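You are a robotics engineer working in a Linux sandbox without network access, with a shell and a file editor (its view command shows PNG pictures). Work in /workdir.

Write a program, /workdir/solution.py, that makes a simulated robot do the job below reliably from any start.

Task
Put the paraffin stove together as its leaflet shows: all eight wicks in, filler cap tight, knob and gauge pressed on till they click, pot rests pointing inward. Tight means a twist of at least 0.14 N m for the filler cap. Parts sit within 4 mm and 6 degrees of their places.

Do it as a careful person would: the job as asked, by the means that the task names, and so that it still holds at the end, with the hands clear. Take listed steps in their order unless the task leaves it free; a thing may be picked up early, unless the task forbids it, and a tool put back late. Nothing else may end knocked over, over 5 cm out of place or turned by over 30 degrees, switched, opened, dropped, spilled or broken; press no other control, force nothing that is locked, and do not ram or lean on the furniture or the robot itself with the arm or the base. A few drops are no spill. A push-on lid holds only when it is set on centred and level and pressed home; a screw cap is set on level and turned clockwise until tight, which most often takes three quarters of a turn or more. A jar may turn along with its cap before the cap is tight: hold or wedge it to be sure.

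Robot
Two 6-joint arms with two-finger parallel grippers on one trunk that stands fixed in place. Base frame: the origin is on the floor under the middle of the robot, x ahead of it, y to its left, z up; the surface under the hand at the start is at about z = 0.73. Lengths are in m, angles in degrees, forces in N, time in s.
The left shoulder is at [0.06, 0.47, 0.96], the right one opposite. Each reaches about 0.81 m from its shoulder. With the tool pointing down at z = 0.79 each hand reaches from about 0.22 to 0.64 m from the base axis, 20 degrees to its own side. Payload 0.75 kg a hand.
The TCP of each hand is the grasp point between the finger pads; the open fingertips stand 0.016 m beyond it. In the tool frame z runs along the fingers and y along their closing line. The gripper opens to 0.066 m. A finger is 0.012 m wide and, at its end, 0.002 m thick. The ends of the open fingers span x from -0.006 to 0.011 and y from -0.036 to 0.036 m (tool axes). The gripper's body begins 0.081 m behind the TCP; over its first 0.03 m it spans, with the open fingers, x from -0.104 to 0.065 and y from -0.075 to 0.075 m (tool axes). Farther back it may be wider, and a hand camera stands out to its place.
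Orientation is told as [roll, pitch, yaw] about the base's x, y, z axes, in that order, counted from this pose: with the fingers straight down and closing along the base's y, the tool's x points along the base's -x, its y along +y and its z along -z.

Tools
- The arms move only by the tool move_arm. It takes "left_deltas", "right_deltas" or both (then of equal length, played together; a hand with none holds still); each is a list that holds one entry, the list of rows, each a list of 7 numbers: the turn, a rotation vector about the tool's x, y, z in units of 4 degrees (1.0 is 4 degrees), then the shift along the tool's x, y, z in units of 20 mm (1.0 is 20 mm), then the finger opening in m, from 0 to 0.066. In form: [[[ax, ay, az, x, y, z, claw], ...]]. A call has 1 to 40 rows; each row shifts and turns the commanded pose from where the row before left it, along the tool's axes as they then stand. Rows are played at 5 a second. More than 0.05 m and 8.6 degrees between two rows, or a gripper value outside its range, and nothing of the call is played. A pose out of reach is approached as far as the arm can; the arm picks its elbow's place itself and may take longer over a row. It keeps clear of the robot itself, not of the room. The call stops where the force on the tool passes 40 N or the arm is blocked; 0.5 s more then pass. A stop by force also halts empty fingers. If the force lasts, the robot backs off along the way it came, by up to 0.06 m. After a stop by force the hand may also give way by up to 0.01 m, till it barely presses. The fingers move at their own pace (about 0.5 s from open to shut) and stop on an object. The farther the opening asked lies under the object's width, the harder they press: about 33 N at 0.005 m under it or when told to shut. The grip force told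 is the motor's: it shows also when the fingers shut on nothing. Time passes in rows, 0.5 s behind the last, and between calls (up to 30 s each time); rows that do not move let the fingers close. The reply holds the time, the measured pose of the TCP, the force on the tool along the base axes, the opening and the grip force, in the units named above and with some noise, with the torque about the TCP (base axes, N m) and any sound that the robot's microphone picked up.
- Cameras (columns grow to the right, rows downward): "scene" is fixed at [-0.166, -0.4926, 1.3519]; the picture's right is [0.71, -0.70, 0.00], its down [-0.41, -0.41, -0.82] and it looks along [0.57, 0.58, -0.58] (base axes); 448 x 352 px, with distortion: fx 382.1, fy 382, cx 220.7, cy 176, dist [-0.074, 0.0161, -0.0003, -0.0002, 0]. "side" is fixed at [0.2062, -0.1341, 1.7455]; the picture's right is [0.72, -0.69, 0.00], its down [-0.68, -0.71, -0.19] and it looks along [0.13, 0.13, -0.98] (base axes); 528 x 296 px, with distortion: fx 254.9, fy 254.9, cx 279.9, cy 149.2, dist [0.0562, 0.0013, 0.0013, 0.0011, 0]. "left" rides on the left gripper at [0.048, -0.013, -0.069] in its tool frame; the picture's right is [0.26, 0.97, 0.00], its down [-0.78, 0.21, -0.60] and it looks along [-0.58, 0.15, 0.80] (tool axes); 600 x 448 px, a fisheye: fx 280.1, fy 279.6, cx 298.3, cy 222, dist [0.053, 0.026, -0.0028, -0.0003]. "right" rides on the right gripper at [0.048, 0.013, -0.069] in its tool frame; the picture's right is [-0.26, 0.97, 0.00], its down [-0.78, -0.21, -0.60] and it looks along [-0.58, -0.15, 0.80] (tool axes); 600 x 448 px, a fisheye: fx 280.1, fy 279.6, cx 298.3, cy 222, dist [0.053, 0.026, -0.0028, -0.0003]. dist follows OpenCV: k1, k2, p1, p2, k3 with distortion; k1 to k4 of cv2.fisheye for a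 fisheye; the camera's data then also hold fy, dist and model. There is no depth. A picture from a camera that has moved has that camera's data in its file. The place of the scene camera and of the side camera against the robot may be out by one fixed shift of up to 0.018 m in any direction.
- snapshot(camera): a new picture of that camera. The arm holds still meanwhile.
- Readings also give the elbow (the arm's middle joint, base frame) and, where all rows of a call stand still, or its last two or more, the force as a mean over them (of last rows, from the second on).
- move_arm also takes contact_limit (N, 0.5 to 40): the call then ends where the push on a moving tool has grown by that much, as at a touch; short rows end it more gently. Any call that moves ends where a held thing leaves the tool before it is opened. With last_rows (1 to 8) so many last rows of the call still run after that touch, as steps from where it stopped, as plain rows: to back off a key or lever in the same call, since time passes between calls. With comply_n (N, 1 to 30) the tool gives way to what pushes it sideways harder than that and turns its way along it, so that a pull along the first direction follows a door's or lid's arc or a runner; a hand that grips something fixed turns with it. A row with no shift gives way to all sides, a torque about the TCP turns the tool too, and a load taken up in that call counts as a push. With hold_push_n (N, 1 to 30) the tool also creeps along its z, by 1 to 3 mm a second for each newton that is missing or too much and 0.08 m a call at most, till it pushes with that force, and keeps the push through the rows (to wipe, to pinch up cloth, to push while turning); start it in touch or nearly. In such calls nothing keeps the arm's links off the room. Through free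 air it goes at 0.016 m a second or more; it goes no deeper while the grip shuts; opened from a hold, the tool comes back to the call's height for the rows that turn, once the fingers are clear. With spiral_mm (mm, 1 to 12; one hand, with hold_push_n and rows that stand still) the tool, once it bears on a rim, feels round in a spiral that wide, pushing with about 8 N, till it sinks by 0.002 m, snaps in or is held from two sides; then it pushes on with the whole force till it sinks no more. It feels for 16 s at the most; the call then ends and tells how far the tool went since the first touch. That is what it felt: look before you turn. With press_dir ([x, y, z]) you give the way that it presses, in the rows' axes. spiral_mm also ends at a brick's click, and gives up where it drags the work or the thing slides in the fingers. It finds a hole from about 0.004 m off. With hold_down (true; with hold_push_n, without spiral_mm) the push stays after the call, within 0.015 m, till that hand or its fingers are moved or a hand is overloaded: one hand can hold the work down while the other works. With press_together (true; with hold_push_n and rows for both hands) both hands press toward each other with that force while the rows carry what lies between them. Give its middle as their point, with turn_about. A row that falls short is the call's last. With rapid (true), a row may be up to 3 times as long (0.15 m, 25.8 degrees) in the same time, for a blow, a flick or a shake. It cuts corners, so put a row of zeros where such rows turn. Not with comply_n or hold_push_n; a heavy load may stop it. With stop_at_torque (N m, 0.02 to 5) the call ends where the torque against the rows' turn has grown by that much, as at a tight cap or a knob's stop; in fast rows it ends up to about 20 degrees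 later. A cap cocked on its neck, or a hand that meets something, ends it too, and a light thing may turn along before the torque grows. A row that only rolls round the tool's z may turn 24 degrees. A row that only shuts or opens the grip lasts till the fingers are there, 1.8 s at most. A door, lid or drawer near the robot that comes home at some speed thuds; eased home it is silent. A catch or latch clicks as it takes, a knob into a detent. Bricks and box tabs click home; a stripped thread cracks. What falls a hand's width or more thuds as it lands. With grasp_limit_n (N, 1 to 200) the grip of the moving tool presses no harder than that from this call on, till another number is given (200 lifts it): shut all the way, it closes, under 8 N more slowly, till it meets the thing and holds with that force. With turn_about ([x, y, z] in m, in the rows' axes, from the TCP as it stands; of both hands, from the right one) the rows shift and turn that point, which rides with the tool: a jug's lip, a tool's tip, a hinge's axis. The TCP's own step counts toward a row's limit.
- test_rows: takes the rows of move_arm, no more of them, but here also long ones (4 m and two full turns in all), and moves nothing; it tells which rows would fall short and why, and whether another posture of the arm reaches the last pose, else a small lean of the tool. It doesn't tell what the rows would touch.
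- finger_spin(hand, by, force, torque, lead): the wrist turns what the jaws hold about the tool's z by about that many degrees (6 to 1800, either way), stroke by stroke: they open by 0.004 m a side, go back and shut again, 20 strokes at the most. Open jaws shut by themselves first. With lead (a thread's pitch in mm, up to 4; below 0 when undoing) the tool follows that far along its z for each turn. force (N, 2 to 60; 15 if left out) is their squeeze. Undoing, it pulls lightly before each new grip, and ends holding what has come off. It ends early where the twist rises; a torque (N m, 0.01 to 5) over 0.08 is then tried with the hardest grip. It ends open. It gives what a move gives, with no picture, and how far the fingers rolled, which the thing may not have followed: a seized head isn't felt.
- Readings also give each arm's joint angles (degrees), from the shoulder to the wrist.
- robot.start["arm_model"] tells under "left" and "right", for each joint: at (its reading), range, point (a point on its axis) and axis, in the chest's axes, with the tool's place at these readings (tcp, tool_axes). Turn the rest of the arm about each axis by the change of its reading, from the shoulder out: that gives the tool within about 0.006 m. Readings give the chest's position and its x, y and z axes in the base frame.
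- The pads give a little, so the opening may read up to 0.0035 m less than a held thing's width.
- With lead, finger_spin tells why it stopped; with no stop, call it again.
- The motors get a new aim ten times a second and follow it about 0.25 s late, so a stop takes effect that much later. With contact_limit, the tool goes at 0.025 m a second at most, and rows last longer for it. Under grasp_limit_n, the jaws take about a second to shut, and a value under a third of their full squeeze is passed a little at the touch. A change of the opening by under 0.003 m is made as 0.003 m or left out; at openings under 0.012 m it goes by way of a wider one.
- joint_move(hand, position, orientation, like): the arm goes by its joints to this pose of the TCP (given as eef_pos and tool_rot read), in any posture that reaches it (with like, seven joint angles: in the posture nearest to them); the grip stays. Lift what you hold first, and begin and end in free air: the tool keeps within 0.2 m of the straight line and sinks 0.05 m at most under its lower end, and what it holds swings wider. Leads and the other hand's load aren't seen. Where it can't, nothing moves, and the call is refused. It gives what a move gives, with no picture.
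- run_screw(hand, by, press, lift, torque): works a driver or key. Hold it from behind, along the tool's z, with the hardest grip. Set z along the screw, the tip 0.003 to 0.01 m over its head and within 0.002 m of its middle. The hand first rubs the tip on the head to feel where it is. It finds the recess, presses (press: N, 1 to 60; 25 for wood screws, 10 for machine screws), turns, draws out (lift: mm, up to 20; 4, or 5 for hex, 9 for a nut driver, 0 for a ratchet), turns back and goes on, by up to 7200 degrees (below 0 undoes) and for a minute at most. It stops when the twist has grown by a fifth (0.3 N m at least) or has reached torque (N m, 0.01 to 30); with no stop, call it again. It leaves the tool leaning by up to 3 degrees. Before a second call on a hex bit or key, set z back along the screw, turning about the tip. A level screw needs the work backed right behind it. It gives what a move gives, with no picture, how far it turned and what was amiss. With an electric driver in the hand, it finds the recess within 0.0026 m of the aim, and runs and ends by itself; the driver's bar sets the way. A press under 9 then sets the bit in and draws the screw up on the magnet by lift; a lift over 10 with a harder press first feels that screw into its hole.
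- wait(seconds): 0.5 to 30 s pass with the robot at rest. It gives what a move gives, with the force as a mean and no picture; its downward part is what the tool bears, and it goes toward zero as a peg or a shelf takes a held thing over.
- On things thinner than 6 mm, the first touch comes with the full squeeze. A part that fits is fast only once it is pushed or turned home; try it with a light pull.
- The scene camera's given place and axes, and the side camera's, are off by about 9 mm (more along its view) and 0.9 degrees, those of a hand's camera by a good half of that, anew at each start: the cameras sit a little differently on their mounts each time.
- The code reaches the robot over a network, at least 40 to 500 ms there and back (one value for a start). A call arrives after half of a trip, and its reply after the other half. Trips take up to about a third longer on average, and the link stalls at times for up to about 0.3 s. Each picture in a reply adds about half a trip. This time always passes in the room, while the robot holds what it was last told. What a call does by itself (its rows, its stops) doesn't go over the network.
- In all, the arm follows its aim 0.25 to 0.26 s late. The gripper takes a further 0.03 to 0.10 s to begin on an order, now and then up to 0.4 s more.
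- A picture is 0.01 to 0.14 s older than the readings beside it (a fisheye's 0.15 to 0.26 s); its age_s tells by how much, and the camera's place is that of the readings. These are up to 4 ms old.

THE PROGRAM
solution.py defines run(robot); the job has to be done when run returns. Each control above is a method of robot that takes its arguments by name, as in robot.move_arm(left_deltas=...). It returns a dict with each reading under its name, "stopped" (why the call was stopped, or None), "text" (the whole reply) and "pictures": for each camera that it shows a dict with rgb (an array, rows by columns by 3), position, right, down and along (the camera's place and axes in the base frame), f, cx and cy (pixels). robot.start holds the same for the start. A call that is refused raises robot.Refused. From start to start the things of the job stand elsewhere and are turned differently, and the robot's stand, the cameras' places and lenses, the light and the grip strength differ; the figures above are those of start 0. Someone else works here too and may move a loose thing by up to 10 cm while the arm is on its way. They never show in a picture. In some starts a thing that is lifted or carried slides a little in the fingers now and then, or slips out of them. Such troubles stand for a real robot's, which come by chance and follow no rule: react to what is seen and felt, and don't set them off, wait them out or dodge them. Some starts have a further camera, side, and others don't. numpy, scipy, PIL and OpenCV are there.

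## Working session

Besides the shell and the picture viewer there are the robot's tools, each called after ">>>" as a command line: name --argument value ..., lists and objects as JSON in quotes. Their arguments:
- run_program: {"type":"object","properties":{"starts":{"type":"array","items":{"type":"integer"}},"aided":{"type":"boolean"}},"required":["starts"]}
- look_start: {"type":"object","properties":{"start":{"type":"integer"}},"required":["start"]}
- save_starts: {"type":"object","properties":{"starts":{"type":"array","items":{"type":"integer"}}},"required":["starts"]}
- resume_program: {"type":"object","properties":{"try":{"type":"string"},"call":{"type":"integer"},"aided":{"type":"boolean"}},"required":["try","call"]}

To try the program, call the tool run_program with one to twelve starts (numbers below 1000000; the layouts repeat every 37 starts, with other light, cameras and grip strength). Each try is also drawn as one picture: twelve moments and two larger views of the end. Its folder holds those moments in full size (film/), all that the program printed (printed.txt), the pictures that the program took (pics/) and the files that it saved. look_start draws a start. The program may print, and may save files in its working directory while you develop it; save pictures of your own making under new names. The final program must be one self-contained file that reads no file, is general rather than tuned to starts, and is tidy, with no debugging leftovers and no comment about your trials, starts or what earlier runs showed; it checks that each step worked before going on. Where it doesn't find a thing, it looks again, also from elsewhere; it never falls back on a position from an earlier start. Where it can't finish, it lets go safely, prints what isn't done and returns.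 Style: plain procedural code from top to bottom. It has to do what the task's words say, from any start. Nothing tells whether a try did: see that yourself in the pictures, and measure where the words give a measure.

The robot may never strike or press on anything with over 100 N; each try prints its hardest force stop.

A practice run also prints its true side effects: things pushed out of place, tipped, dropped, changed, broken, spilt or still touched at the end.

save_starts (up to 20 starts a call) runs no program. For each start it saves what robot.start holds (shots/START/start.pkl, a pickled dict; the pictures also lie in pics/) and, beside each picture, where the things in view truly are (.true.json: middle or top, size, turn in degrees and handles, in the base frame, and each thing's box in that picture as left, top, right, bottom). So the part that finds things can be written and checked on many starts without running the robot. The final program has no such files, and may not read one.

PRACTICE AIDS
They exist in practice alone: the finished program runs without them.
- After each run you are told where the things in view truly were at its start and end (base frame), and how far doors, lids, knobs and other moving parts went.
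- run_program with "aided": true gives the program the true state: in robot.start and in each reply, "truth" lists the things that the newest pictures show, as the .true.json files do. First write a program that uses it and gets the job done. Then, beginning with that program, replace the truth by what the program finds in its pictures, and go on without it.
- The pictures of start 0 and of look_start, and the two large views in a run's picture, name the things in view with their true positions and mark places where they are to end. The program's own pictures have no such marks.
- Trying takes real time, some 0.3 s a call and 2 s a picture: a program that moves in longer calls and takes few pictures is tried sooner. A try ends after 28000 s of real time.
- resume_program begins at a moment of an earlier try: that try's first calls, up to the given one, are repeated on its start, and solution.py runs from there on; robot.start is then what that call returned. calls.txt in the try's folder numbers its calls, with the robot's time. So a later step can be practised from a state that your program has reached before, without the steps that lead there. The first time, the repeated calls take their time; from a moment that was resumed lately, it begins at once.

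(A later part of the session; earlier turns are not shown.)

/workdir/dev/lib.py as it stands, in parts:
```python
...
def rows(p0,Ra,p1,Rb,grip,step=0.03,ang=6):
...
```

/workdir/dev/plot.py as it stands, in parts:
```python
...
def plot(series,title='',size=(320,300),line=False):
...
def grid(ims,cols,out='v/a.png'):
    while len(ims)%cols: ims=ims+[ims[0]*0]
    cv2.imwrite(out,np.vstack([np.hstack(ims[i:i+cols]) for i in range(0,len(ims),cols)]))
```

View /workdir/v/a.png

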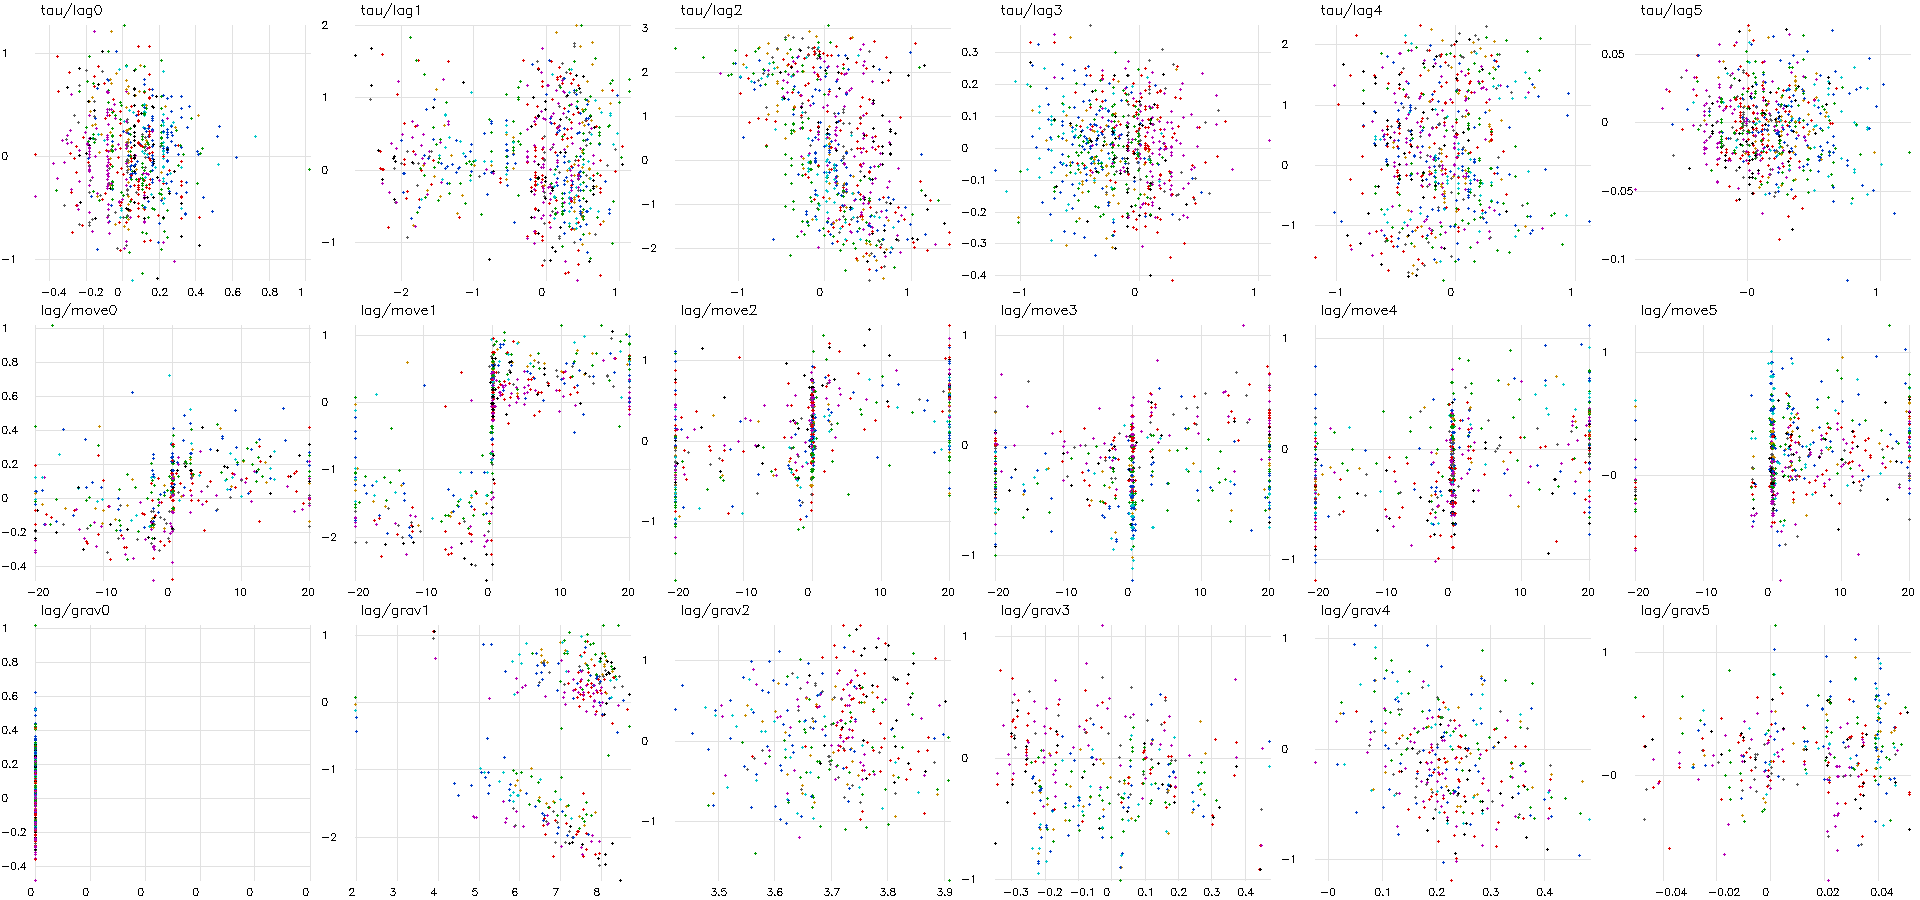

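```bash
cd /workdir; cat > dev/arm0.py <<'E'
import numpy as np, pickle
from scipy.spatial.transform import Rotation as Rot
SH={'left':np.array([0.06,0.47,0.96]),'right':np.array([0.06,-0.47,0.96])}
SG={'left':-1,'right':1}
R0=np.diag([-1.,1,-1]); TOOL=np.array([[0,0,1.],[0,1,0],[-1,0,0]])
def rot(i,a):
    a=np.radians(a);c,s=np.cos(a),np.sin(a)
    return np.array([[[1,0,0],[0,c,-s],[0,s,c]],[[c,0,s],[0,1,0],[-s,0,c]],[[c,-s,0],[s,c,0],[0,0,1]]][i])
def T_of(R,p):
    T=np.eye(4);T[:3,:3]=R;T[:3,3]=p;return T
def inv(T): return T_of(T[:3,:3].T,-T[:3,:3].T@T[:3,3])
def chain(h,q):
    s=SG[h]; R=rot(2,s*q[0]); A=[s*R[:,2],R[:,1],R[:,1]]; R=R@rot(1,q[1]); e=SH[h]+R@[0.06,0,0.3]
    R=R@rot(1,q[2]-90); w=e+0.3*R[:,0]; A.append(s*R[:,0]); R=R@rot(0,s*q[3]); A.append(R[:,1]); R=R@rot(1,q[4]); A.append(s*R[:,0]); R=R@rot(0,s*q[5])
    return T_of(R@TOOL,w+0.2*R[:,0]),np.array([SH[h],SH[h],e,w,w,w]),np.array(A)
def fk(h,q): return chain(h,q)[0]
def jac(h,q):
    T,P,A=chain(h,q); return np.vstack([np.cross(A,T[:3,3]-P).T,A.T])
def ik(h,T):
    s=SG[h]; w=T[:3,3]-0.2*T[:3,2]-SH[h]
    az=np.degrees(np.arctan2(w[1],w[0])); d=np.linalg.norm(w); a,b=np.hypot(0.06,0.3),0.3
    el=np.degrees(np.arcsin(w[2]/d))
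    up=el+np.degrees(np.arccos((a*a+d*d-b*b)/(2*a*d))); fo=el-np.degrees(np.arccos((b*b+d*d-a*a)/(2*b*d)))
    q2=90-up-11.3099; e=Rot.from_matrix((rot(2,az)@rot(1,-fo)).T@T[:3,:3]@TOOL.T).as_euler('XYX',degrees=True)
    return np.array([s*az,q2,90-q2-fo,s*e[0],e[1],s*e[2]])
def read(h,r): return T_of(Rot.from_euler('xyz',r[h+'_tool_rot'],degrees=True).as_matrix()@R0,r[h+'_eef_pos'])
class A:
    def __init__(s,robot,h):
        s.r=robot; s.h=h; s.rep=robot.start; s.cmd=read(h,robot.start); s.q=ik(h,s.cmd); s.qc=s.q.copy(); s.g=0.066; s.log=[]
    def go(s,qc,n=None,hold=0,tag='',**kw):
        n=n or int(max(1,np.ceil(np.abs(qc-s.qc).max()/3))); rows=[]
        for k in range(1,n+1):
            T=fk(s.h,s.qc+(qc-s.qc)*k/n); d=inv(s.cmd)@T; s.cmd=T
            rows.append([*map(float,np.degrees(Rot.from_matrix(d[:3,:3]).as_rotvec())/4),*map(float,d[:3,3]/0.02),s.g])
        rows+=[[0,0,0,0,0,0,s.g]]*hold
        while rows: s.rep=s.r.move_arm(**{s.h+'_deltas':[rows[:40]]},**kw); rows=rows[40:]
        s.qc=np.array(qc,float); s.note(tag)
    def note(s,tag):
        s.q=ik(s.h,read(s.h,s.rep)); s.log.append(dict(tag=tag,qc=s.qc.copy(),q=s.q,rep=s.rep))
E
cat > solution.py <<'E'
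import sys; sys.path.insert(0,'/workdir/dev')
from arm0 import *
def run(robot):
    a=A(robot,'left'); h='left'
    q0=ik(h,T_of(rot(2,-40)@R0,[0.42,0.17,0.92])); a.go(q0,hold=2)
    for j,st in enumerate([0.08,0.25,0.2,0.12,0.12,0.12]):
        for d in [1]*9+[-1]*14+[1]*5:
            q=a.qc.copy(); q[j]+=d*st; a.go(q,tag=f'j{j}')
    q=a.qc.copy(); q[:3]+=2; a.go(q,tag='creep')
    for t in (0.5,1,2,5,10): a.rep=robot.wait(seconds=t); a.note('creep')
    q=a.qc.copy(); q[:3]-=2; a.go(q,tag='creep')
    for t in (0.5,1,2,5,10): a.rep=robot.wait(seconds=t); a.note('creep')
    T=[t for t in robot.start['truth'] if t['name']=='stove tank'][0]
    c=np.array(T['centre']); a.g=0.0
    v=c[:2]-SH[h][:2]; R=rot(2,np.degrees(np.arctan2(v[1],v[0])))@R0
    for z in [0.92,0.88]+list(np.arange(0.865,0.77,-0.004))+list(np.arange(0.775,0.89,0.006)):
        a.go(ik(h,T_of(R,[c[0],c[1],z])),hold=2,tag='press')
        if a.rep['stopped']: print(a.rep['text']); break
    pickle.dump(a.log,open('log.pkl','wb'))
E
python3 - <<'E'
import json,numpy as np
for s in range(37):
    t=[t for t in json.load(open(f'/workdir/shots/{s}/pics/000_side.true.json'))['things'] if t['name']=='stove tank']
    if t: c=np.array(t[0]['centre']); print(s,c[:2],t[0]['yaw'],'%.2f %.2f'%(np.hypot(c[0]-.06,c[1]-.47),np.hypot(c[0]-.06,c[1]+.47)),end=' | ')
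E
```

```text
0 [ 0.543 -0.045] -81.0 0.71 0.64 | 1 [0.593 0.03 ] -75.0 0.69 0.73 | 2 [0.564 0.057] 91.0 0.65 0.73 | 3 [0.522 0.017] 91.0 0.65 0.67 | 4 [ 0.489 -0.016] -84.0 0.65 0.62 | 5 [0.557 0.057] 93.0 0.65 0.72 | 6 [0.505 0.135] -90.0 0.56 0.75 | 7 [0.533 0.001] -93.0 0.67 0.67 | 8 [0.531 0.029] -100.0 0.65 0.69 | 9 [ 0.585 -0.1  ] -91.0 0.77 0.64 | 10 [0.584 0.047] -98.0 0.67 0.74 | 11 [0.568 0.052] -91.0 0.66 0.73 | 12 [0.511 0.116] 178.0 0.57 0.74 | 13 [0.507 0.043] 180.0 0.62 0.68 | 14 [0.533 0.116] -100.0 0.59 0.75 | 15 [0.605 0.085] -90.0 0.67 0.78 | 16 [0.537 0.   ] -83.0 0.67 0.67 | 17 [0.464 0.076] 87.0 0.56 0.68 | 18 [0.588 0.062] 93.0 0.67 0.75 | 19 [0.56  0.213] 80.0 0.56 0.85 | 20 [0.541 0.054] 89.0 0.64 0.71 | 21 [0.51  0.071] -92.0 0.60 0.70 | 22 [0.567 0.157] 0.0 0.60 0.81 | 23 [0.561 0.004] 175.0 0.68 0.69 | 24 [0.513 0.019] -88.0 0.64 0.67 | 25 [0.544 0.005] -93.0 0.67 0.68 | 26 [0.556 0.037] -92.0 0.66 0.71 | 27 [0.583 0.04 ] 73.0 0.68 0.73 | 28 [ 0.466 -0.071] -90.0 0.68 0.57 | 29 [0.543 0.155] -97.0 0.58 0.79 | 30 [0.578 0.058] -78.0 0.66 0.74 | 31 [0.536 0.097] -91.0 0.60 0.74 | 32 [0.565 0.006] -6.0 0.69 0.69 | 33 [0.618 0.186] 96.0 0.63 0.86 | 34 [0.548 0.115] -72.0 0.60 0.76 | 35 [ 0.531 -0.021] -104.0 0.68 0.65 | 36 [0.517 0.1  ] -77.0 0.59 0.73 | 
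```

>>> run_program --starts '[17,6]' --aided true

```text
start 17: the program ran to its end; ended at 215 s after 199 calls; force stops 1, the hardest at 48 N; side effects: none; picture: runs/009_start17/film.png
truly, at the start (base frame, m): stove tank middle [0.464, 0.076, 0.78], turned 87.0 degrees; stove wick middle [0.398, -0.101, 0.767], turned -16.0 degrees; stove wick middle [0.433, -0.11, 0.767], turned -16.0 degrees; stove wick middle [0.388, -0.135, 0.767], turned -16.0 degrees; stove wick middle [0.423, -0.145, 0.767], turned -16.0 degrees; stove wick middle [0.379, -0.17, 0.767], turned -16.0 degrees; stove wick middle [0.413, -0.18, 0.767], turned -16.0 degrees; stove wick middle [0.369, -0.205, 0.767], turned -16.0 degrees; stove wick middle [0.404, -0.214, 0.767], turned -16.0 degrees; inner sleeve middle [0.262, 0.328, 0.767], turned -1.0 degrees; outer sleeve middle [0.412, 0.379, 0.764], turned -133.0 degrees; heat shield middle [0.611, 0.297, 0.774], turned 169.0 degrees; flame spreader middle [0.311, 0.245, 0.743], turned -13.0 degrees; pot rest middle [0.505, -0.133, 0.819], turned -75.0 degrees; pot rest middle [0.546, -0.121, 0.819], turned -75.0 degrees; pot rest middle [0.586, -0.11, 0.819], turned -75.0 degrees
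truly, at the end (base frame, m): stove tank middle [0.465, 0.076, 0.78], turned 87.0 degrees; stove wick middle [0.398, -0.101, 0.767], turned -16.0 degrees; stove wick middle [0.433, -0.11, 0.767], turned -16.0 degrees; stove wick middle [0.388, -0.135, 0.767], turned -16.0 degrees; stove wick middle [0.423, -0.145, 0.767], turned -16.0 degrees; stove wick middle [0.379, -0.17, 0.767], turned -16.0 degrees; stove wick middle [0.413, -0.18, 0.767], turned -16.0 degrees; stove wick middle [0.369, -0.205, 0.767], turned -16.0 degrees; stove wick middle [0.404, -0.214, 0.767], turned -16.0 degrees; inner sleeve middle [0.262, 0.328, 0.767], turned -1.0 degrees; outer sleeve middle [0.412, 0.379, 0.764], turned -133.0 degrees; heat shield middle [0.611, 0.297, 0.774], turned 169.0 degrees; flame spreader middle [0.311, 0.245, 0.743], turned -13.0 degrees; pot rest middle [0.505, -0.133, 0.819], turned -75.0 degrees; pot rest middle [0.546, -0.121, 0.819], turned -75.0 degrees; pot rest middle [0.586, -0.11, 0.819], turned -75.0 degrees
clock: 215.4
left_eef_pos: [0.4683, 0.0756, 0.8461]
left_tool_rot: [0.2, -1.6, -44.1]
left_wrist_force: [-1.0, 1.9, -0.1]
left_ft_torque: [-0.08, -0.13, 0.0]
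left_grip_width: 0.0
left_grip_force: 0.0
left_joint angles: [44.1, 50.1, 0.0, 51.6, -0.2, 76.7, 0.0]
left_elbow: [0.253, 0.283, 1.107]
right_eef_pos: [0.2722, -0.0981, 1.0846]
right_tool_rot: [-0.7, 0.1, 0.2]
right_wrist_force: [-0.5, 0.2, 0.0]
right_ft_torque: [-0.02, 0.02, -0.02]
right_grip_width: 0.066
right_grip_force: 0.2
right_joint angles: [60.4, 14.9, 0.0, 65.6, -0.2, 100.2, 60.1]
right_elbow: [0.1269, -0.3528, 1.2351]
left joints allow a turn about the tool's z of: [170.0, -170.0]
chest position: [0.0, -0.0, 0.9601]
chest axes: [[1.0, -0.0001, 0.0], [0.0001, 1.0, 0.0], [0.0, 0.0, 1.0]]
stops so far: 1, the hardest at 48 N
stopped in row 2 (left hand): the force on the tool passed its limit at 48 N (the readings are from after the stop); the commanded pose is now the measured one

start 6: the program ran to its end; ended at 210 s after 199 calls; force stops 1, the hardest at 48 N; side effects: ps tank is still touched; picture: runs/009_start6/film.png
truly, at the start (base frame, m): stove tank middle [0.505, 0.135, 0.78], turned -90.0 degrees; stove wick middle [0.355, -0.033, 0.767], turned -1.0 degrees; stove wick middle [0.391, -0.034, 0.767], turned -1.0 degrees; stove wick middle [0.354, -0.069, 0.767], turned -1.0 degrees; stove wick middle [0.39, -0.07, 0.767], turned -1.0 degrees; stove wick middle [0.353, -0.105, 0.767], turned -1.0 degrees; stove wick middle [0.389, -0.106, 0.767], turned -1.0 degrees; stove wick middle [0.352, -0.141, 0.767], turned -1.0 degrees; stove wick middle [0.388, -0.142, 0.767], turned -1.0 degrees; inner sleeve middle [0.287, 0.352, 0.767], turned 173.0 degrees; outer sleeve middle [0.388, 0.308, 0.764], turned 2.0 degrees; heat shield middle [0.573, 0.333, 0.774], turned -108.0 degrees; flame spreader middle [0.325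, 0.154, 0.743], turned 104.0 degrees; pot rest middle [0.45, -0.056, 0.819], turned -86.0 degrees; pot rest middle [0.491, -0.053, 0.819], turned -86.0 degrees; pot rest middle [0.533, -0.05, 0.819], turned -86.0 degrees
truly, at the end (base frame, m): stove tank middle [0.505, 0.135, 0.78], turned -90.0 degrees; stove wick middle [0.355, -0.033, 0.767], turned -1.0 degrees; stove wick middle [0.391, -0.034, 0.767], turned -1.0 degrees; stove wick middle [0.354, -0.069, 0.767], turned -1.0 degrees; stove wick middle [0.39, -0.07, 0.767], turned -1.0 degrees; stove wick middle [0.353, -0.105, 0.767], turned -1.0 degrees; stove wick middle [0.389, -0.106, 0.767], turned -1.0 degrees; stove wick middle [0.352, -0.141, 0.767], turned -1.0 degrees; stove wick middle [0.388, -0.142, 0.767], turned -1.0 degrees; inner sleeve middle [0.287, 0.352, 0.767], turned 173.0 degrees; outer sleeve middle [0.388, 0.308, 0.764], turned 2.0 degrees; heat shield middle [0.573, 0.333, 0.774], turned -108.0 degrees; flame spreader middle [0.325, 0.154, 0.743], turned 104.0 degrees; pot rest middle [0.45, -0.056, 0.819], turned -86.0 degrees; pot rest middle [0.491, -0.053, 0.819], turned -86.0 degrees; pot rest middle [0.533, -0.05, 0.819], turned -86.0 degrees
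clock: 210.1
left_eef_pos: [0.5064, 0.131, 0.8455]
left_tool_rot: [-0.1, -1.6, -37.3]
left_wrist_force: [-0.4, 0.9, -0.3]
left_ft_torque: [-0.05, -0.05, 0.01]
left_grip_width: 0.0
left_grip_force: 0.1
left_joint angles: [37.2, 48.2, 0.0, 55.4, 0.1, 74.9, -0.2]
left_elbow: [0.2701, 0.3111, 1.1159]
right_eef_pos: [0.3818, -0.1692, 0.9727]
right_tool_rot: [-0.6, 0.6, 0.1]
right_wrist_force: [-0.4, -0.3, 0.2]
right_ft_torque: [0.01, -0.03, 0.0]
right_grip_width: 0.0659
right_grip_force: 0.0
right_joint angles: [43.1, 17.9, 0.0, 82.6, 0.0, 80.4, 43.0]
right_elbow: [0.1691, -0.368, 1.2268]
left joints allow a turn about the tool's z of: [170.0, -170.0]
chest position: [0.0, 0.0001, 0.9601]
chest axes: [[1.0, -0.0001, 0.0], [0.0001, 1.0, 0.0], [0.0, 0.0, 1.0]]
stops so far: 1, the hardest at 48 N
stopped in row 2 (left hand): the force on the tool passed its limit at 48 N (the readings are from after the stop); the commanded pose is now the measured one
```

```bash
cd /workdir; cat > /tmp/f.py <<'E'
import sys; sys.path.insert(0,'/workdir/dev')
from arm0 import *; from plot import *
np.set_printoptions(precision=2,suppress=True,linewidth=200)
LL=[pickle.load(open(f'runs/009_start{s}/log.pkl','rb')) for s in (17,6)]
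ims=[]
for j in range(6):
    ims.append(plot([([l['qc'][j]-L[0]['qc'][j] for l in L if l['tag']==f'j{j}'],[l['q'][j]-L[0]['qc'][j] for l in L if l['tag']==f'j{j}']) for L in LL],f'j{j}',(500,400),True))
grid(ims,3)
for L in LL:
  for l in L:
    if l['tag'] in('creep','press'):
        r=l['rep']; w=np.r_[r['left_wrist_force'],r['left_ft_torque']]
        print(l['tag'],r['clock'],'lag',l['qc']-l['q'],'zc %.3f'%fk('left',l['qc'])[2,3],r['left_eef_pos'],w,'tau',jac('left',l['q']).T@w)
E
python3 /tmp/f.py
```

```text
creep 146.4 lag [ 0.24  1.06 -0.13 -0.31  0.17  0.03] zc 0.894 [0.4016, 0.1657, 0.902] [ 1.2  -0.7   2.    0.1   0.13 -0.03] tau [-0.1  -0.83 -0.79 -0.05 -0.09 -0.03]
creep 147.5 lag [ 0.19  0.95 -0.22 -0.3   0.17  0.08] zc 0.894 [0.4009, 0.1658, 0.9007] [ 1.6  -0.9   2.2   0.11  0.1  -0.03] tau [-0.15 -0.96 -0.99 -0.1  -0.19 -0.03]
creep 149.1 lag [ 0.17  0.97 -0.35 -0.3   0.28  0.06] zc 0.894 [0.4006, 0.1659, 0.9002] [ 0.4  -0.6   1.8   0.09  0.08  0.02] tau [ 0.06 -0.74 -0.58  0.03 -0.    0.02]
creep 151.8 lag [ 0.15  0.86 -0.35 -0.31  0.29  0.04] zc 0.894 [0.4004, 0.1658, 0.8993] [-0.1  -0.5   1.6   0.07  0.09  0.  ] tau [ 0.2  -0.63 -0.4   0.09  0.08  0.  ]
creep 157.4 lag [ 0.1   0.85 -0.58 -0.31  0.43 -0.01] zc 0.894 [0.3996, 0.166, 0.8981] [-0.6   0.    0.7   0.04  0.08 -0.01] tau [ 0.19 -0.2   0.03  0.1   0.18 -0.01]
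creep 168.0 lag [ 0.06  0.74 -0.7  -0.3   0.46  0.05] zc 0.894 [0.3989, 0.1662, 0.8967] [-0.1   0.2   1.1   0.03  0.06  0.02] tau [-0.06 -0.42 -0.17  0.01  0.12  0.02]
creep 168.8 lag [-0.28 -1.31 -0.53 -0.31  0.04 -0.09] zc 0.920 [0.4151, 0.1698, 0.9067] [-1.8   0.2  -2.5  -0.15 -0.1   0.03] tau [0.44 1.07 0.97 0.25 0.11 0.03]
creep 170.0 lag [-0.2  -1.24 -0.51 -0.31  0.15 -0.01] zc 0.920 [0.4159, 0.1699, 0.9074] [-1.3   0.5  -1.4  -0.14 -0.13  0.05] tau [0.16 0.53 0.59 0.12 0.07 0.05]
creep 171.6 lag [-0.23 -1.21 -0.41 -0.21  0.12 -0.07] zc 0.920 [0.4163, 0.1697, 0.9081] [-0.6   0.3  -2.5  -0.13 -0.05  0.01] tau [ 0.06  1.08  0.77  0.1  -0.    0.01]
creep 174.2 lag [-0.19 -1.17 -0.29 -0.21  0.06 -0.13] zc 0.920 [0.4169, 0.1697, 0.909] [ 0.5  -0.5  -1.3  -0.09 -0.11  0.  ] tau [ 0.03  0.43  0.02  0.01 -0.29 -0.  ]
creep 179.8 lag [-0.16 -1.1  -0.07 -0.21 -0.04 -0.1 ] zc 0.920 [0.4177, 0.1693, 0.9107] [ 0.9  -0.7  -1.6  -0.07 -0.02  0.  ] tau [-0.02  0.63  0.06  0.03 -0.29 -0.  ]
creep 190.4 lag [-0.11 -0.91  0.01 -0.21 -0.1  -0.05] zc 0.920 [0.4182, 0.1694, 0.9126] [ 1.6  -1.8  -0.1  -0.02  0.02 -0.02] tau [ 0.18 -0.06 -0.66  0.09 -0.47 -0.02]
press 194.3 lag [ 0.15  0.32 -0.02  0.   -0.09 -0.13] zc 0.920 [0.4649, 0.0772, 0.923] [-7.1   8.3  -2.   -0.12 -0.08  0.04] tau [-0.61  1.39  2.55 -0.17  2.04  0.04]
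press 195.9 lag [ 0.13  0.52  0.65  0.   -0.57 -0.16] zc 0.880 [0.4658, 0.076, 0.8885] [ 1.7  -1.7   1.9   0.08  0.13  0.02] tau [ 0.   -1.1  -0.96  0.04 -0.34  0.02]
press 197.2 lag [ 0.1   0.15  1.19  0.   -0.74 -0.08] zc 0.865 [0.4666, 0.0749, 0.8727] [ 1.3  -0.5   2.7   0.09  0.13 -0.02] tau [-0.29 -1.49 -0.96 -0.09 -0.11 -0.02]
press 198.4 lag [ 0.08  0.17  0.92  0.   -0.6  -0.1 ] zc 0.861 [0.4661, 0.0751, 0.8675] [ 0.7  -0.1   1.5   0.13  0.11  0.03] tau [-0.27 -0.73 -0.42 -0.09  0.05  0.03]
press 199.6 lag [ 0.08  0.34  0.78  0.   -0.42 -0.11] zc 0.857 [0.4663, 0.0748, 0.8644] [ 1.5  -1.6   1.2   0.12  0.1  -0.02] tau [ 0.08 -0.73 -0.74  0.   -0.29 -0.02]
press 200.9 lag [ 0.06  0.21  1.03  0.   -0.64 -0.12] zc 0.853 [0.4663, 0.0746, 0.8604] [ 2.   -1.3   2.4   0.08  0.1  -0.01] tau [-0.25 -1.47 -1.17 -0.08 -0.35 -0.01]
press 202.1 lag [ 0.06  0.27  0.65  0.   -0.42 -0.12] zc 0.849 [0.4658, 0.0751, 0.855] [-0.2   0.6   1.3   0.06  0.12 -0.02] tau [-0.14 -0.55 -0.12 -0.02  0.24 -0.02]
press 203.3 lag [ 0.02  0.51  0.41  0.1  -0.33 -0.18] zc 0.845 [0.4656, 0.0752, 0.8522] [ 1.2  -0.4   2.    0.09  0.14  0.04] tau [-0.35 -1.09 -0.72 -0.07 -0.07  0.04]
press 204.6 lag [-0.    0.43  0.88  0.1  -0.71 -0.21] zc 0.841 [0.4659, 0.0746, 0.8498] [ 1.9  -1.6   2.2   0.1   0.12  0.03] tau [-0.13 -1.36 -1.13 -0.02 -0.34  0.03]
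press 205.8 lag [ 0.01  0.48  0.87  0.1  -0.75 -0.19] zc 0.837 [0.466, 0.0747, 0.8462] [ 2.1  -2.    8.3   0.14  0.2   0.  ] tau [-0.02 -4.79 -2.97  0.03 -0.36 -0.  ]
press 207.0 lag [ 0.02  0.81  1.    0.1  -1.11 -0.19] zc 0.833 [0.4661, 0.0747, 0.8461] [ 1.5  -1.2  15.3   0.25  0.33 -0.01] tau [-0.1  -8.48 -4.62  0.01 -0.01 -0.01]
press 208.2 lag [ 0.03  1.25  0.93  0.1  -1.28 -0.18] zc 0.829 [0.4662, 0.0747, 0.8461] [-1.1   2.7  18.2   0.32  0.4   0.  ] tau [-0.66 -9.5  -4.21 -0.19  0.99 -0.  ]
press 209.5 lag [ 0.02  1.73  0.8   0.11 -1.42 -0.18] zc 0.825 [0.4662, 0.0747, 0.8461] [-3.9   4.2  21.8   0.39  0.47 -0.04] tau [ -0.12 -11.1   -4.4   -0.02   1.67  -0.04]
press 210.7 lag [ 0.02  1.96  1.11  0.11 -1.97 -0.18] zc 0.821 [0.4663, 0.0746, 0.846] [-7.1   7.4  25.1   0.46  0.52 -0.02] tau [ -0.18 -12.37  -4.12  -0.05   2.65  -0.02]
press 211.9 lag [ 0.03  2.33  1.18  0.11 -2.31 -0.17] zc 0.817 [0.4664, 0.0746, 0.846] [-8.8   8.5  29.1   0.52  0.59 -0.02] tau [  0.05 -14.32  -4.71   0.04   3.11  -0.02]
press 213.2 lag [ 0.04  2.71  1.23  0.11 -2.65 -0.17] zc 0.813 [0.4665, 0.0746, 0.846] [-10.3   10.9   31.3    0.6    0.64   0.  ] tau [ -0.36 -15.16  -4.56  -0.11   3.73  -0.  ]
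press 214.4 lag [ 0.04  3.12  1.24  0.11 -2.95 -0.17] zc 0.809 [0.4665, 0.0746, 0.846] [-11.    12.3   34.9    0.63   0.71  -0.01] tau [ -0.64 -16.97  -5.18  -0.19   4.07  -0.01]
press 215.4 lag [ 0.2   3.47  1.36  0.2  -3.23 -0.03] zc 0.805 [0.4683, 0.0756, 0.8461] [-1.    1.9  -0.1  -0.08 -0.13  0.  ] tau [-0.38  0.14  0.41 -0.16  0.26 -0.  ]
creep 141.8 lag [0.21 0.62 0.66 0.01 0.12 0.11] zc 0.894 [0.4048, 0.164, 0.9022] [ 2.2  -0.6   2.2  -0.08 -0.13 -0.02] tau [-0.45 -1.28 -1.37 -0.23 -0.54 -0.02]
creep 142.9 lag [0.12 0.63 0.48 0.02 0.2  0.11] zc 0.894 [0.4038, 0.1639, 0.9014] [ 0.7  -0.2   2.1  -0.07 -0.11 -0.04] tau [-0.11 -1.13 -0.9  -0.09 -0.24 -0.04]
creep 144.5 lag [0.1  0.55 0.49 0.02 0.06 0.09] zc 0.894 [0.4033, 0.1641, 0.9009] [ 0.8  -0.1   1.6  -0.04 -0.11  0.  ] tau [-0.21 -0.88 -0.74 -0.13 -0.23  0.  ]
creep 147.1 lag [0.09 0.44 0.45 0.02 0.01 0.09] zc 0.894 [0.4029, 0.1644, 0.8998] [-0.7   1.    1.   -0.06 -0.1  -0.04] tau [-0.09 -0.5  -0.03 -0.09  0.13 -0.04]
creep 152.7 lag [ 0.03  0.34  0.4   0.01 -0.04  0.03] zc 0.894 [0.4022, 0.1644, 0.8988] [ 0.2   0.3   1.8  -0.06 -0.08  0.01] tau [-0.17 -0.92 -0.57 -0.07 -0.07  0.01]
creep 163.3 lag [-0.02  0.3   0.26  0.02 -0.06  0.08] zc 0.894 [0.4013, 0.1647, 0.8978] [-0.4   1.1   0.6  -0.01 -0.04  0.03] tau [-0.28 -0.25  0.11 -0.11  0.18  0.03]
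creep 164.2 lag [-0.21 -1.79 -0.19 -0.09 -0.22  0.11] zc 0.920 [0.4162, 0.1705, 0.9045] [ 0.8  -0.4  -3.1   0.01 -0.04  0.01] tau [-0.11  1.37  0.58 -0.07 -0.22  0.01]
creep 165.2 lag [-0.13 -1.72 -0.17 -0.09 -0.22  0.1 ] zc 0.920 [0.4168, 0.1709, 0.9052] [ 1.5  -1.9  -1.4   0.1   0.11  0.  ] tau [ 0.23  0.67 -0.16  0.09 -0.34  0.  ]
creep 166.9 lag [-0.12 -1.61 -0.17 -0.09 -0.12  0.11] zc 0.920 [0.4172, 0.1707, 0.906] [ 2.2  -1.7  -1.5   0.14  0.08 -0.01] tau [-0.04  0.7  -0.25 -0.08 -0.41 -0.01]
creep 169.5 lag [-0.06 -1.59 -0.01 -0.09 -0.2   0.17] zc 0.920 [0.4179, 0.1707, 0.907] [ 2.9  -1.7  -1.5   0.12  0.1   0.  ] tau [-0.26  0.68 -0.4  -0.13 -0.52  0.  ]
creep 175.1 lag [-0.02 -1.41  0.07 -0.1  -0.16  0.11] zc 0.920 [0.4187, 0.1705, 0.9088] [ 2.3  -2.   -1.    0.07  0.06  0.02] tau [ 0.01  0.4  -0.52  0.   -0.52  0.02]
creep 185.7 lag [-0.01 -1.15  0.11 -0.1  -0.05  0.11] zc 0.920 [0.4193, 0.17, 0.9111] [ 1.9  -0.9  -0.4   0.03 -0.02  0.02] tau [-0.27  0.09 -0.48 -0.13 -0.4   0.02]
press 189.3 lag [-0.18 -0.06  0.55 -0.1  -0.49  0.15] zc 0.920 [0.5039, 0.1332, 0.9223] [-9.9   6.2  -1.8  -0.1  -0.11  0.01] tau [0.57 1.29 2.76 0.22 2.18 0.01]
press 190.9 lag [-0.13  0.19  0.95 -0.1  -0.74  0.21] zc 0.880 [0.5053, 0.1327, 0.8868] [ 1.6  -1.6   3.1   0.1   0.17 -0.01] tau [ 0.18 -1.7  -1.26  0.08 -0.26 -0.01]
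press 192.1 lag [-0.13 -0.17  1.7  -0.1  -1.23  0.11] zc 0.865 [0.5063, 0.132, 0.8721] [ 2.   -1.2   2.9   0.1   0.14  0.01] tau [-0.15 -1.66 -1.26 -0.04 -0.29  0.01]
press 193.3 lag [-0.1  -0.03  1.57 -0.1  -1.14  0.14] zc 0.861 [0.5065, 0.1322, 0.8688] [ 1.4  -2.2   2.    0.08  0.11  0.  ] tau [ 0.51 -1.21 -1.07  0.18 -0.36  0.  ]
press 194.6 lag [-0.08  0.14  1.22 -0.1  -0.95  0.17] zc 0.857 [0.5062, 0.1327, 0.8646] [ 1.4  -2.3   2.    0.08  0.16  0.01] tau [ 0.54 -1.18 -1.05  0.23 -0.33  0.01]
press 195.8 lag [-0.09  0.18  1.21 -0.1  -0.99  0.15] zc 0.853 [0.5061, 0.1326, 0.861] [ 2.4  -2.4   3.    0.1   0.12 -0.01] tau [ 0.27 -1.85 -1.59  0.08 -0.52 -0.01]
press 197.0 lag [-0.08  0.35  0.86 -0.1  -0.81  0.16] zc 0.849 [0.5057, 0.133, 0.8568] [ 1.2  -1.4   1.8   0.09  0.15 -0.01] tau [ 0.23 -1.02 -0.82  0.09 -0.19 -0.01]
press 198.2 lag [-0.07  0.27  1.03 -0.1  -0.9   0.18] zc 0.845 [0.5061, 0.1329, 0.8529] [ 1.5  -2.3   2.    0.08  0.14  0.02] tau [ 0.5  -1.23 -1.11  0.21 -0.36  0.02]
press 199.4 lag [-0.06  0.25  1.01 -0.1  -0.86  0.19] zc 0.841 [0.5062, 0.1329, 0.8486] [ 1.3  -1.8   2.2   0.1   0.15  0.01] tau [ 0.35 -1.29 -1.03  0.14 -0.25  0.01]
press 200.6 lag [-0.06  0.1   1.43 -0.1  -1.34  0.19] zc 0.837 [0.5063, 0.1329, 0.8453] [-0.2   0.1   6.5   0.13  0.19  0.02] tau [ 0.   -3.38 -1.62  0.02  0.27  0.02]
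press 201.9 lag [-0.05  0.4   1.62 -0.1  -1.72  0.2 ] zc 0.833 [0.5065, 0.1328, 0.8451] [ 1.   -0.5  15.3   0.27  0.33  0.01] tau [-0.12 -8.26 -4.36 -0.05  0.19  0.01]
press 203.1 lag [-0.04  0.73  1.78 -0.1  -2.1   0.21] zc 0.829 [0.5067, 0.1328, 0.8451] [-2.7   1.3  17.6   0.3   0.4  -0.04] tau [ 0.37 -9.01 -3.89  0.11  1.06 -0.04]
press 204.3 lag [-0.04  1.29  1.48 -0.11 -2.07  0.21] zc 0.825 [0.5067, 0.1328, 0.8451] [-4.7   3.2  22.1   0.36  0.5  -0.02] tau [  0.18 -11.1   -4.38   0.07   1.7   -0.02]
press 205.6 lag [-0.03  1.88  1.14 -0.11 -2.02  0.22] zc 0.821 [0.5067, 0.1329, 0.8451] [-5.8   5.   22.9   0.37  0.53  0.02] tau [ -0.3  -11.29  -4.06  -0.06   2.09   0.02]
press 206.8 lag [-0.02  2.35  1.04 -0.11 -2.19  0.23] zc 0.817 [0.5068, 0.1329, 0.8451] [-9.6   6.8  28.3   0.42  0.63  0.02] tau [  0.18 -13.73  -4.45   0.12   2.99   0.02]
press 208.0 lag [-0.02  2.74  1.05 -0.11 -2.5   0.13] zc 0.813 [0.5068, 0.1329, 0.845] [-9.7   9.1  31.9   0.5   0.67  0.  ] tau [ -0.8  -15.5   -5.04  -0.26   3.34   0.  ]
press 209.2 lag [-0.01  3.14  1.06 -0.11 -2.8   0.15] zc 0.809 [0.5069, 0.133, 0.8449] [-13.1   10.8   35.9    0.55   0.77   0.  ] tau [ -0.41 -17.2   -5.1   -0.11   4.16   0.  ]
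press 210.1 lag [-0.2   3.48  1.32 -0.11 -3.2   0.15] zc 0.805 [0.5064, 0.131, 0.8455] [-0.4   0.9  -0.3  -0.05 -0.05  0.01] tau [-0.28  0.2   0.25 -0.08  0.1   0.01]
```

View /workdir/v/a.png

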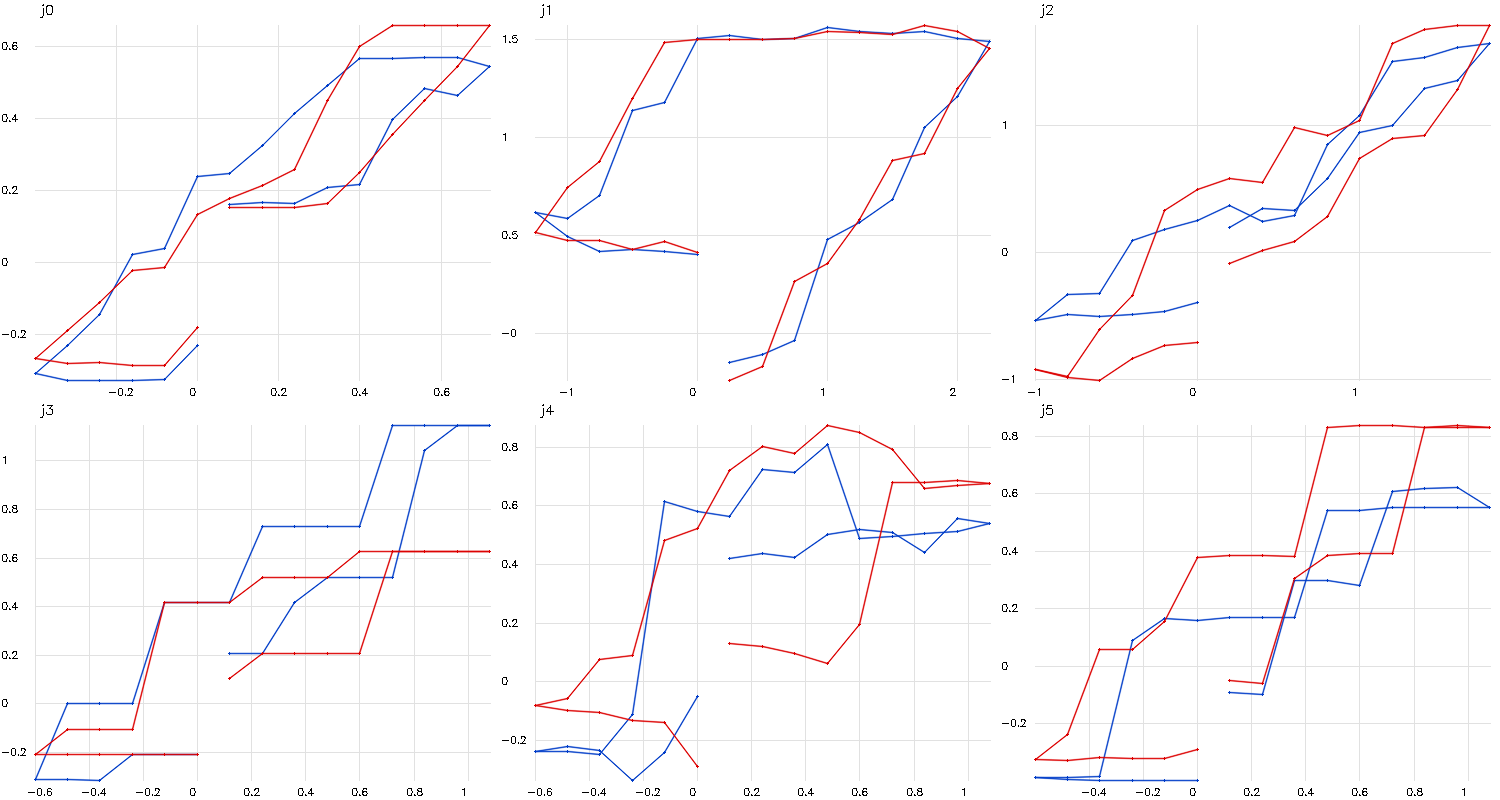

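```bash
cd /workdir; cat > solution.py <<'E'
import sys; sys.path.insert(0,'/workdir/dev')
from arm0 import *
def path(a,Q):
    rows=[]
    for q in Q:
        T=fk(a.h,q); d=inv(a.cmd)@T; a.cmd=T
        rows.append([*map(float,np.degrees(Rot.from_matrix(d[:3,:3]).as_rotvec())/4),*map(float,d[:3,3]/0.02),a.g])
    a.rep=a.r.move_arm(**{a.h+'_deltas':[rows]}); a.qc=np.array(Q[-1])
def run(robot):
    a=A(robot,'left'); h='left'; rng=np.random.default_rng(0)
    T0=T_of(rot(2,-40)@R0,[0.42,0.17,0.92]); a.go(ik(h,T0),hold=2); w=np.array([0,0,0,0,0,1.6])
    for j,st in ((0,0.08),(2,0.2),(3,0.12),(4,0.12)):
        for d in [1]*7+[-1]*9:
            q=a.qc.copy(); q[j]+=d*st; path(a,[q+w,q]); a.note(f'j{j}')
    for mode in (0,1,2):
        lag=np.array([[-0.2,-1.6,-0.4,-0.1,-0.15,-0.1],[0.2,0.5,0.5,0.1,0.15,0.1]]); tol=np.array([0.02,0.06,0.05,0.1,0.1,0.3])
        for t in range(7):
            T=T0.copy(); T[:3,3]+=rng.uniform(-0.025,0.025,3); qd=ik(h,T); o=[]
            for it in range(4):
                e=qd-a.q; s=(e>0).astype(int); mv=np.abs(e)>tol; mid=lag.mean(0)
                peak=qd+np.where(mv,lag[s,np.arange(6)],mid); n=int(np.ceil(np.abs(peak-a.qc).max()/2.5))
                Q=[a.qc+(peak-a.qc)*k/n for k in range(1,n+1)]
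                if mode==0: Q+=[peak]
                if mode==1: Q+=[peak+w,peak]
                if mode==2: Q+=[peak+w,peak,peak,peak,qd+mid+w,qd+mid]
                q0=a.q; path(a,Q); a.note('s')
                for j in np.where(mv)[0]: lag[s[j],j]+=(0.7 if it else 0.3)*np.clip(qd[j]-a.q[j],-.4,.4)
                E=read(h,a.rep)[:3,3]-T[:3,3]; o.append('%.1f/%.1f'%(np.hypot(*E[:2])*1000,E[2]*1000))
            print(mode,*o,np.round(qd-a.q,2))
        print(np.round(lag,2).tolist())
    pickle.dump(a.log,open('log.pkl','wb'))
E
```

```text
(no output)
```

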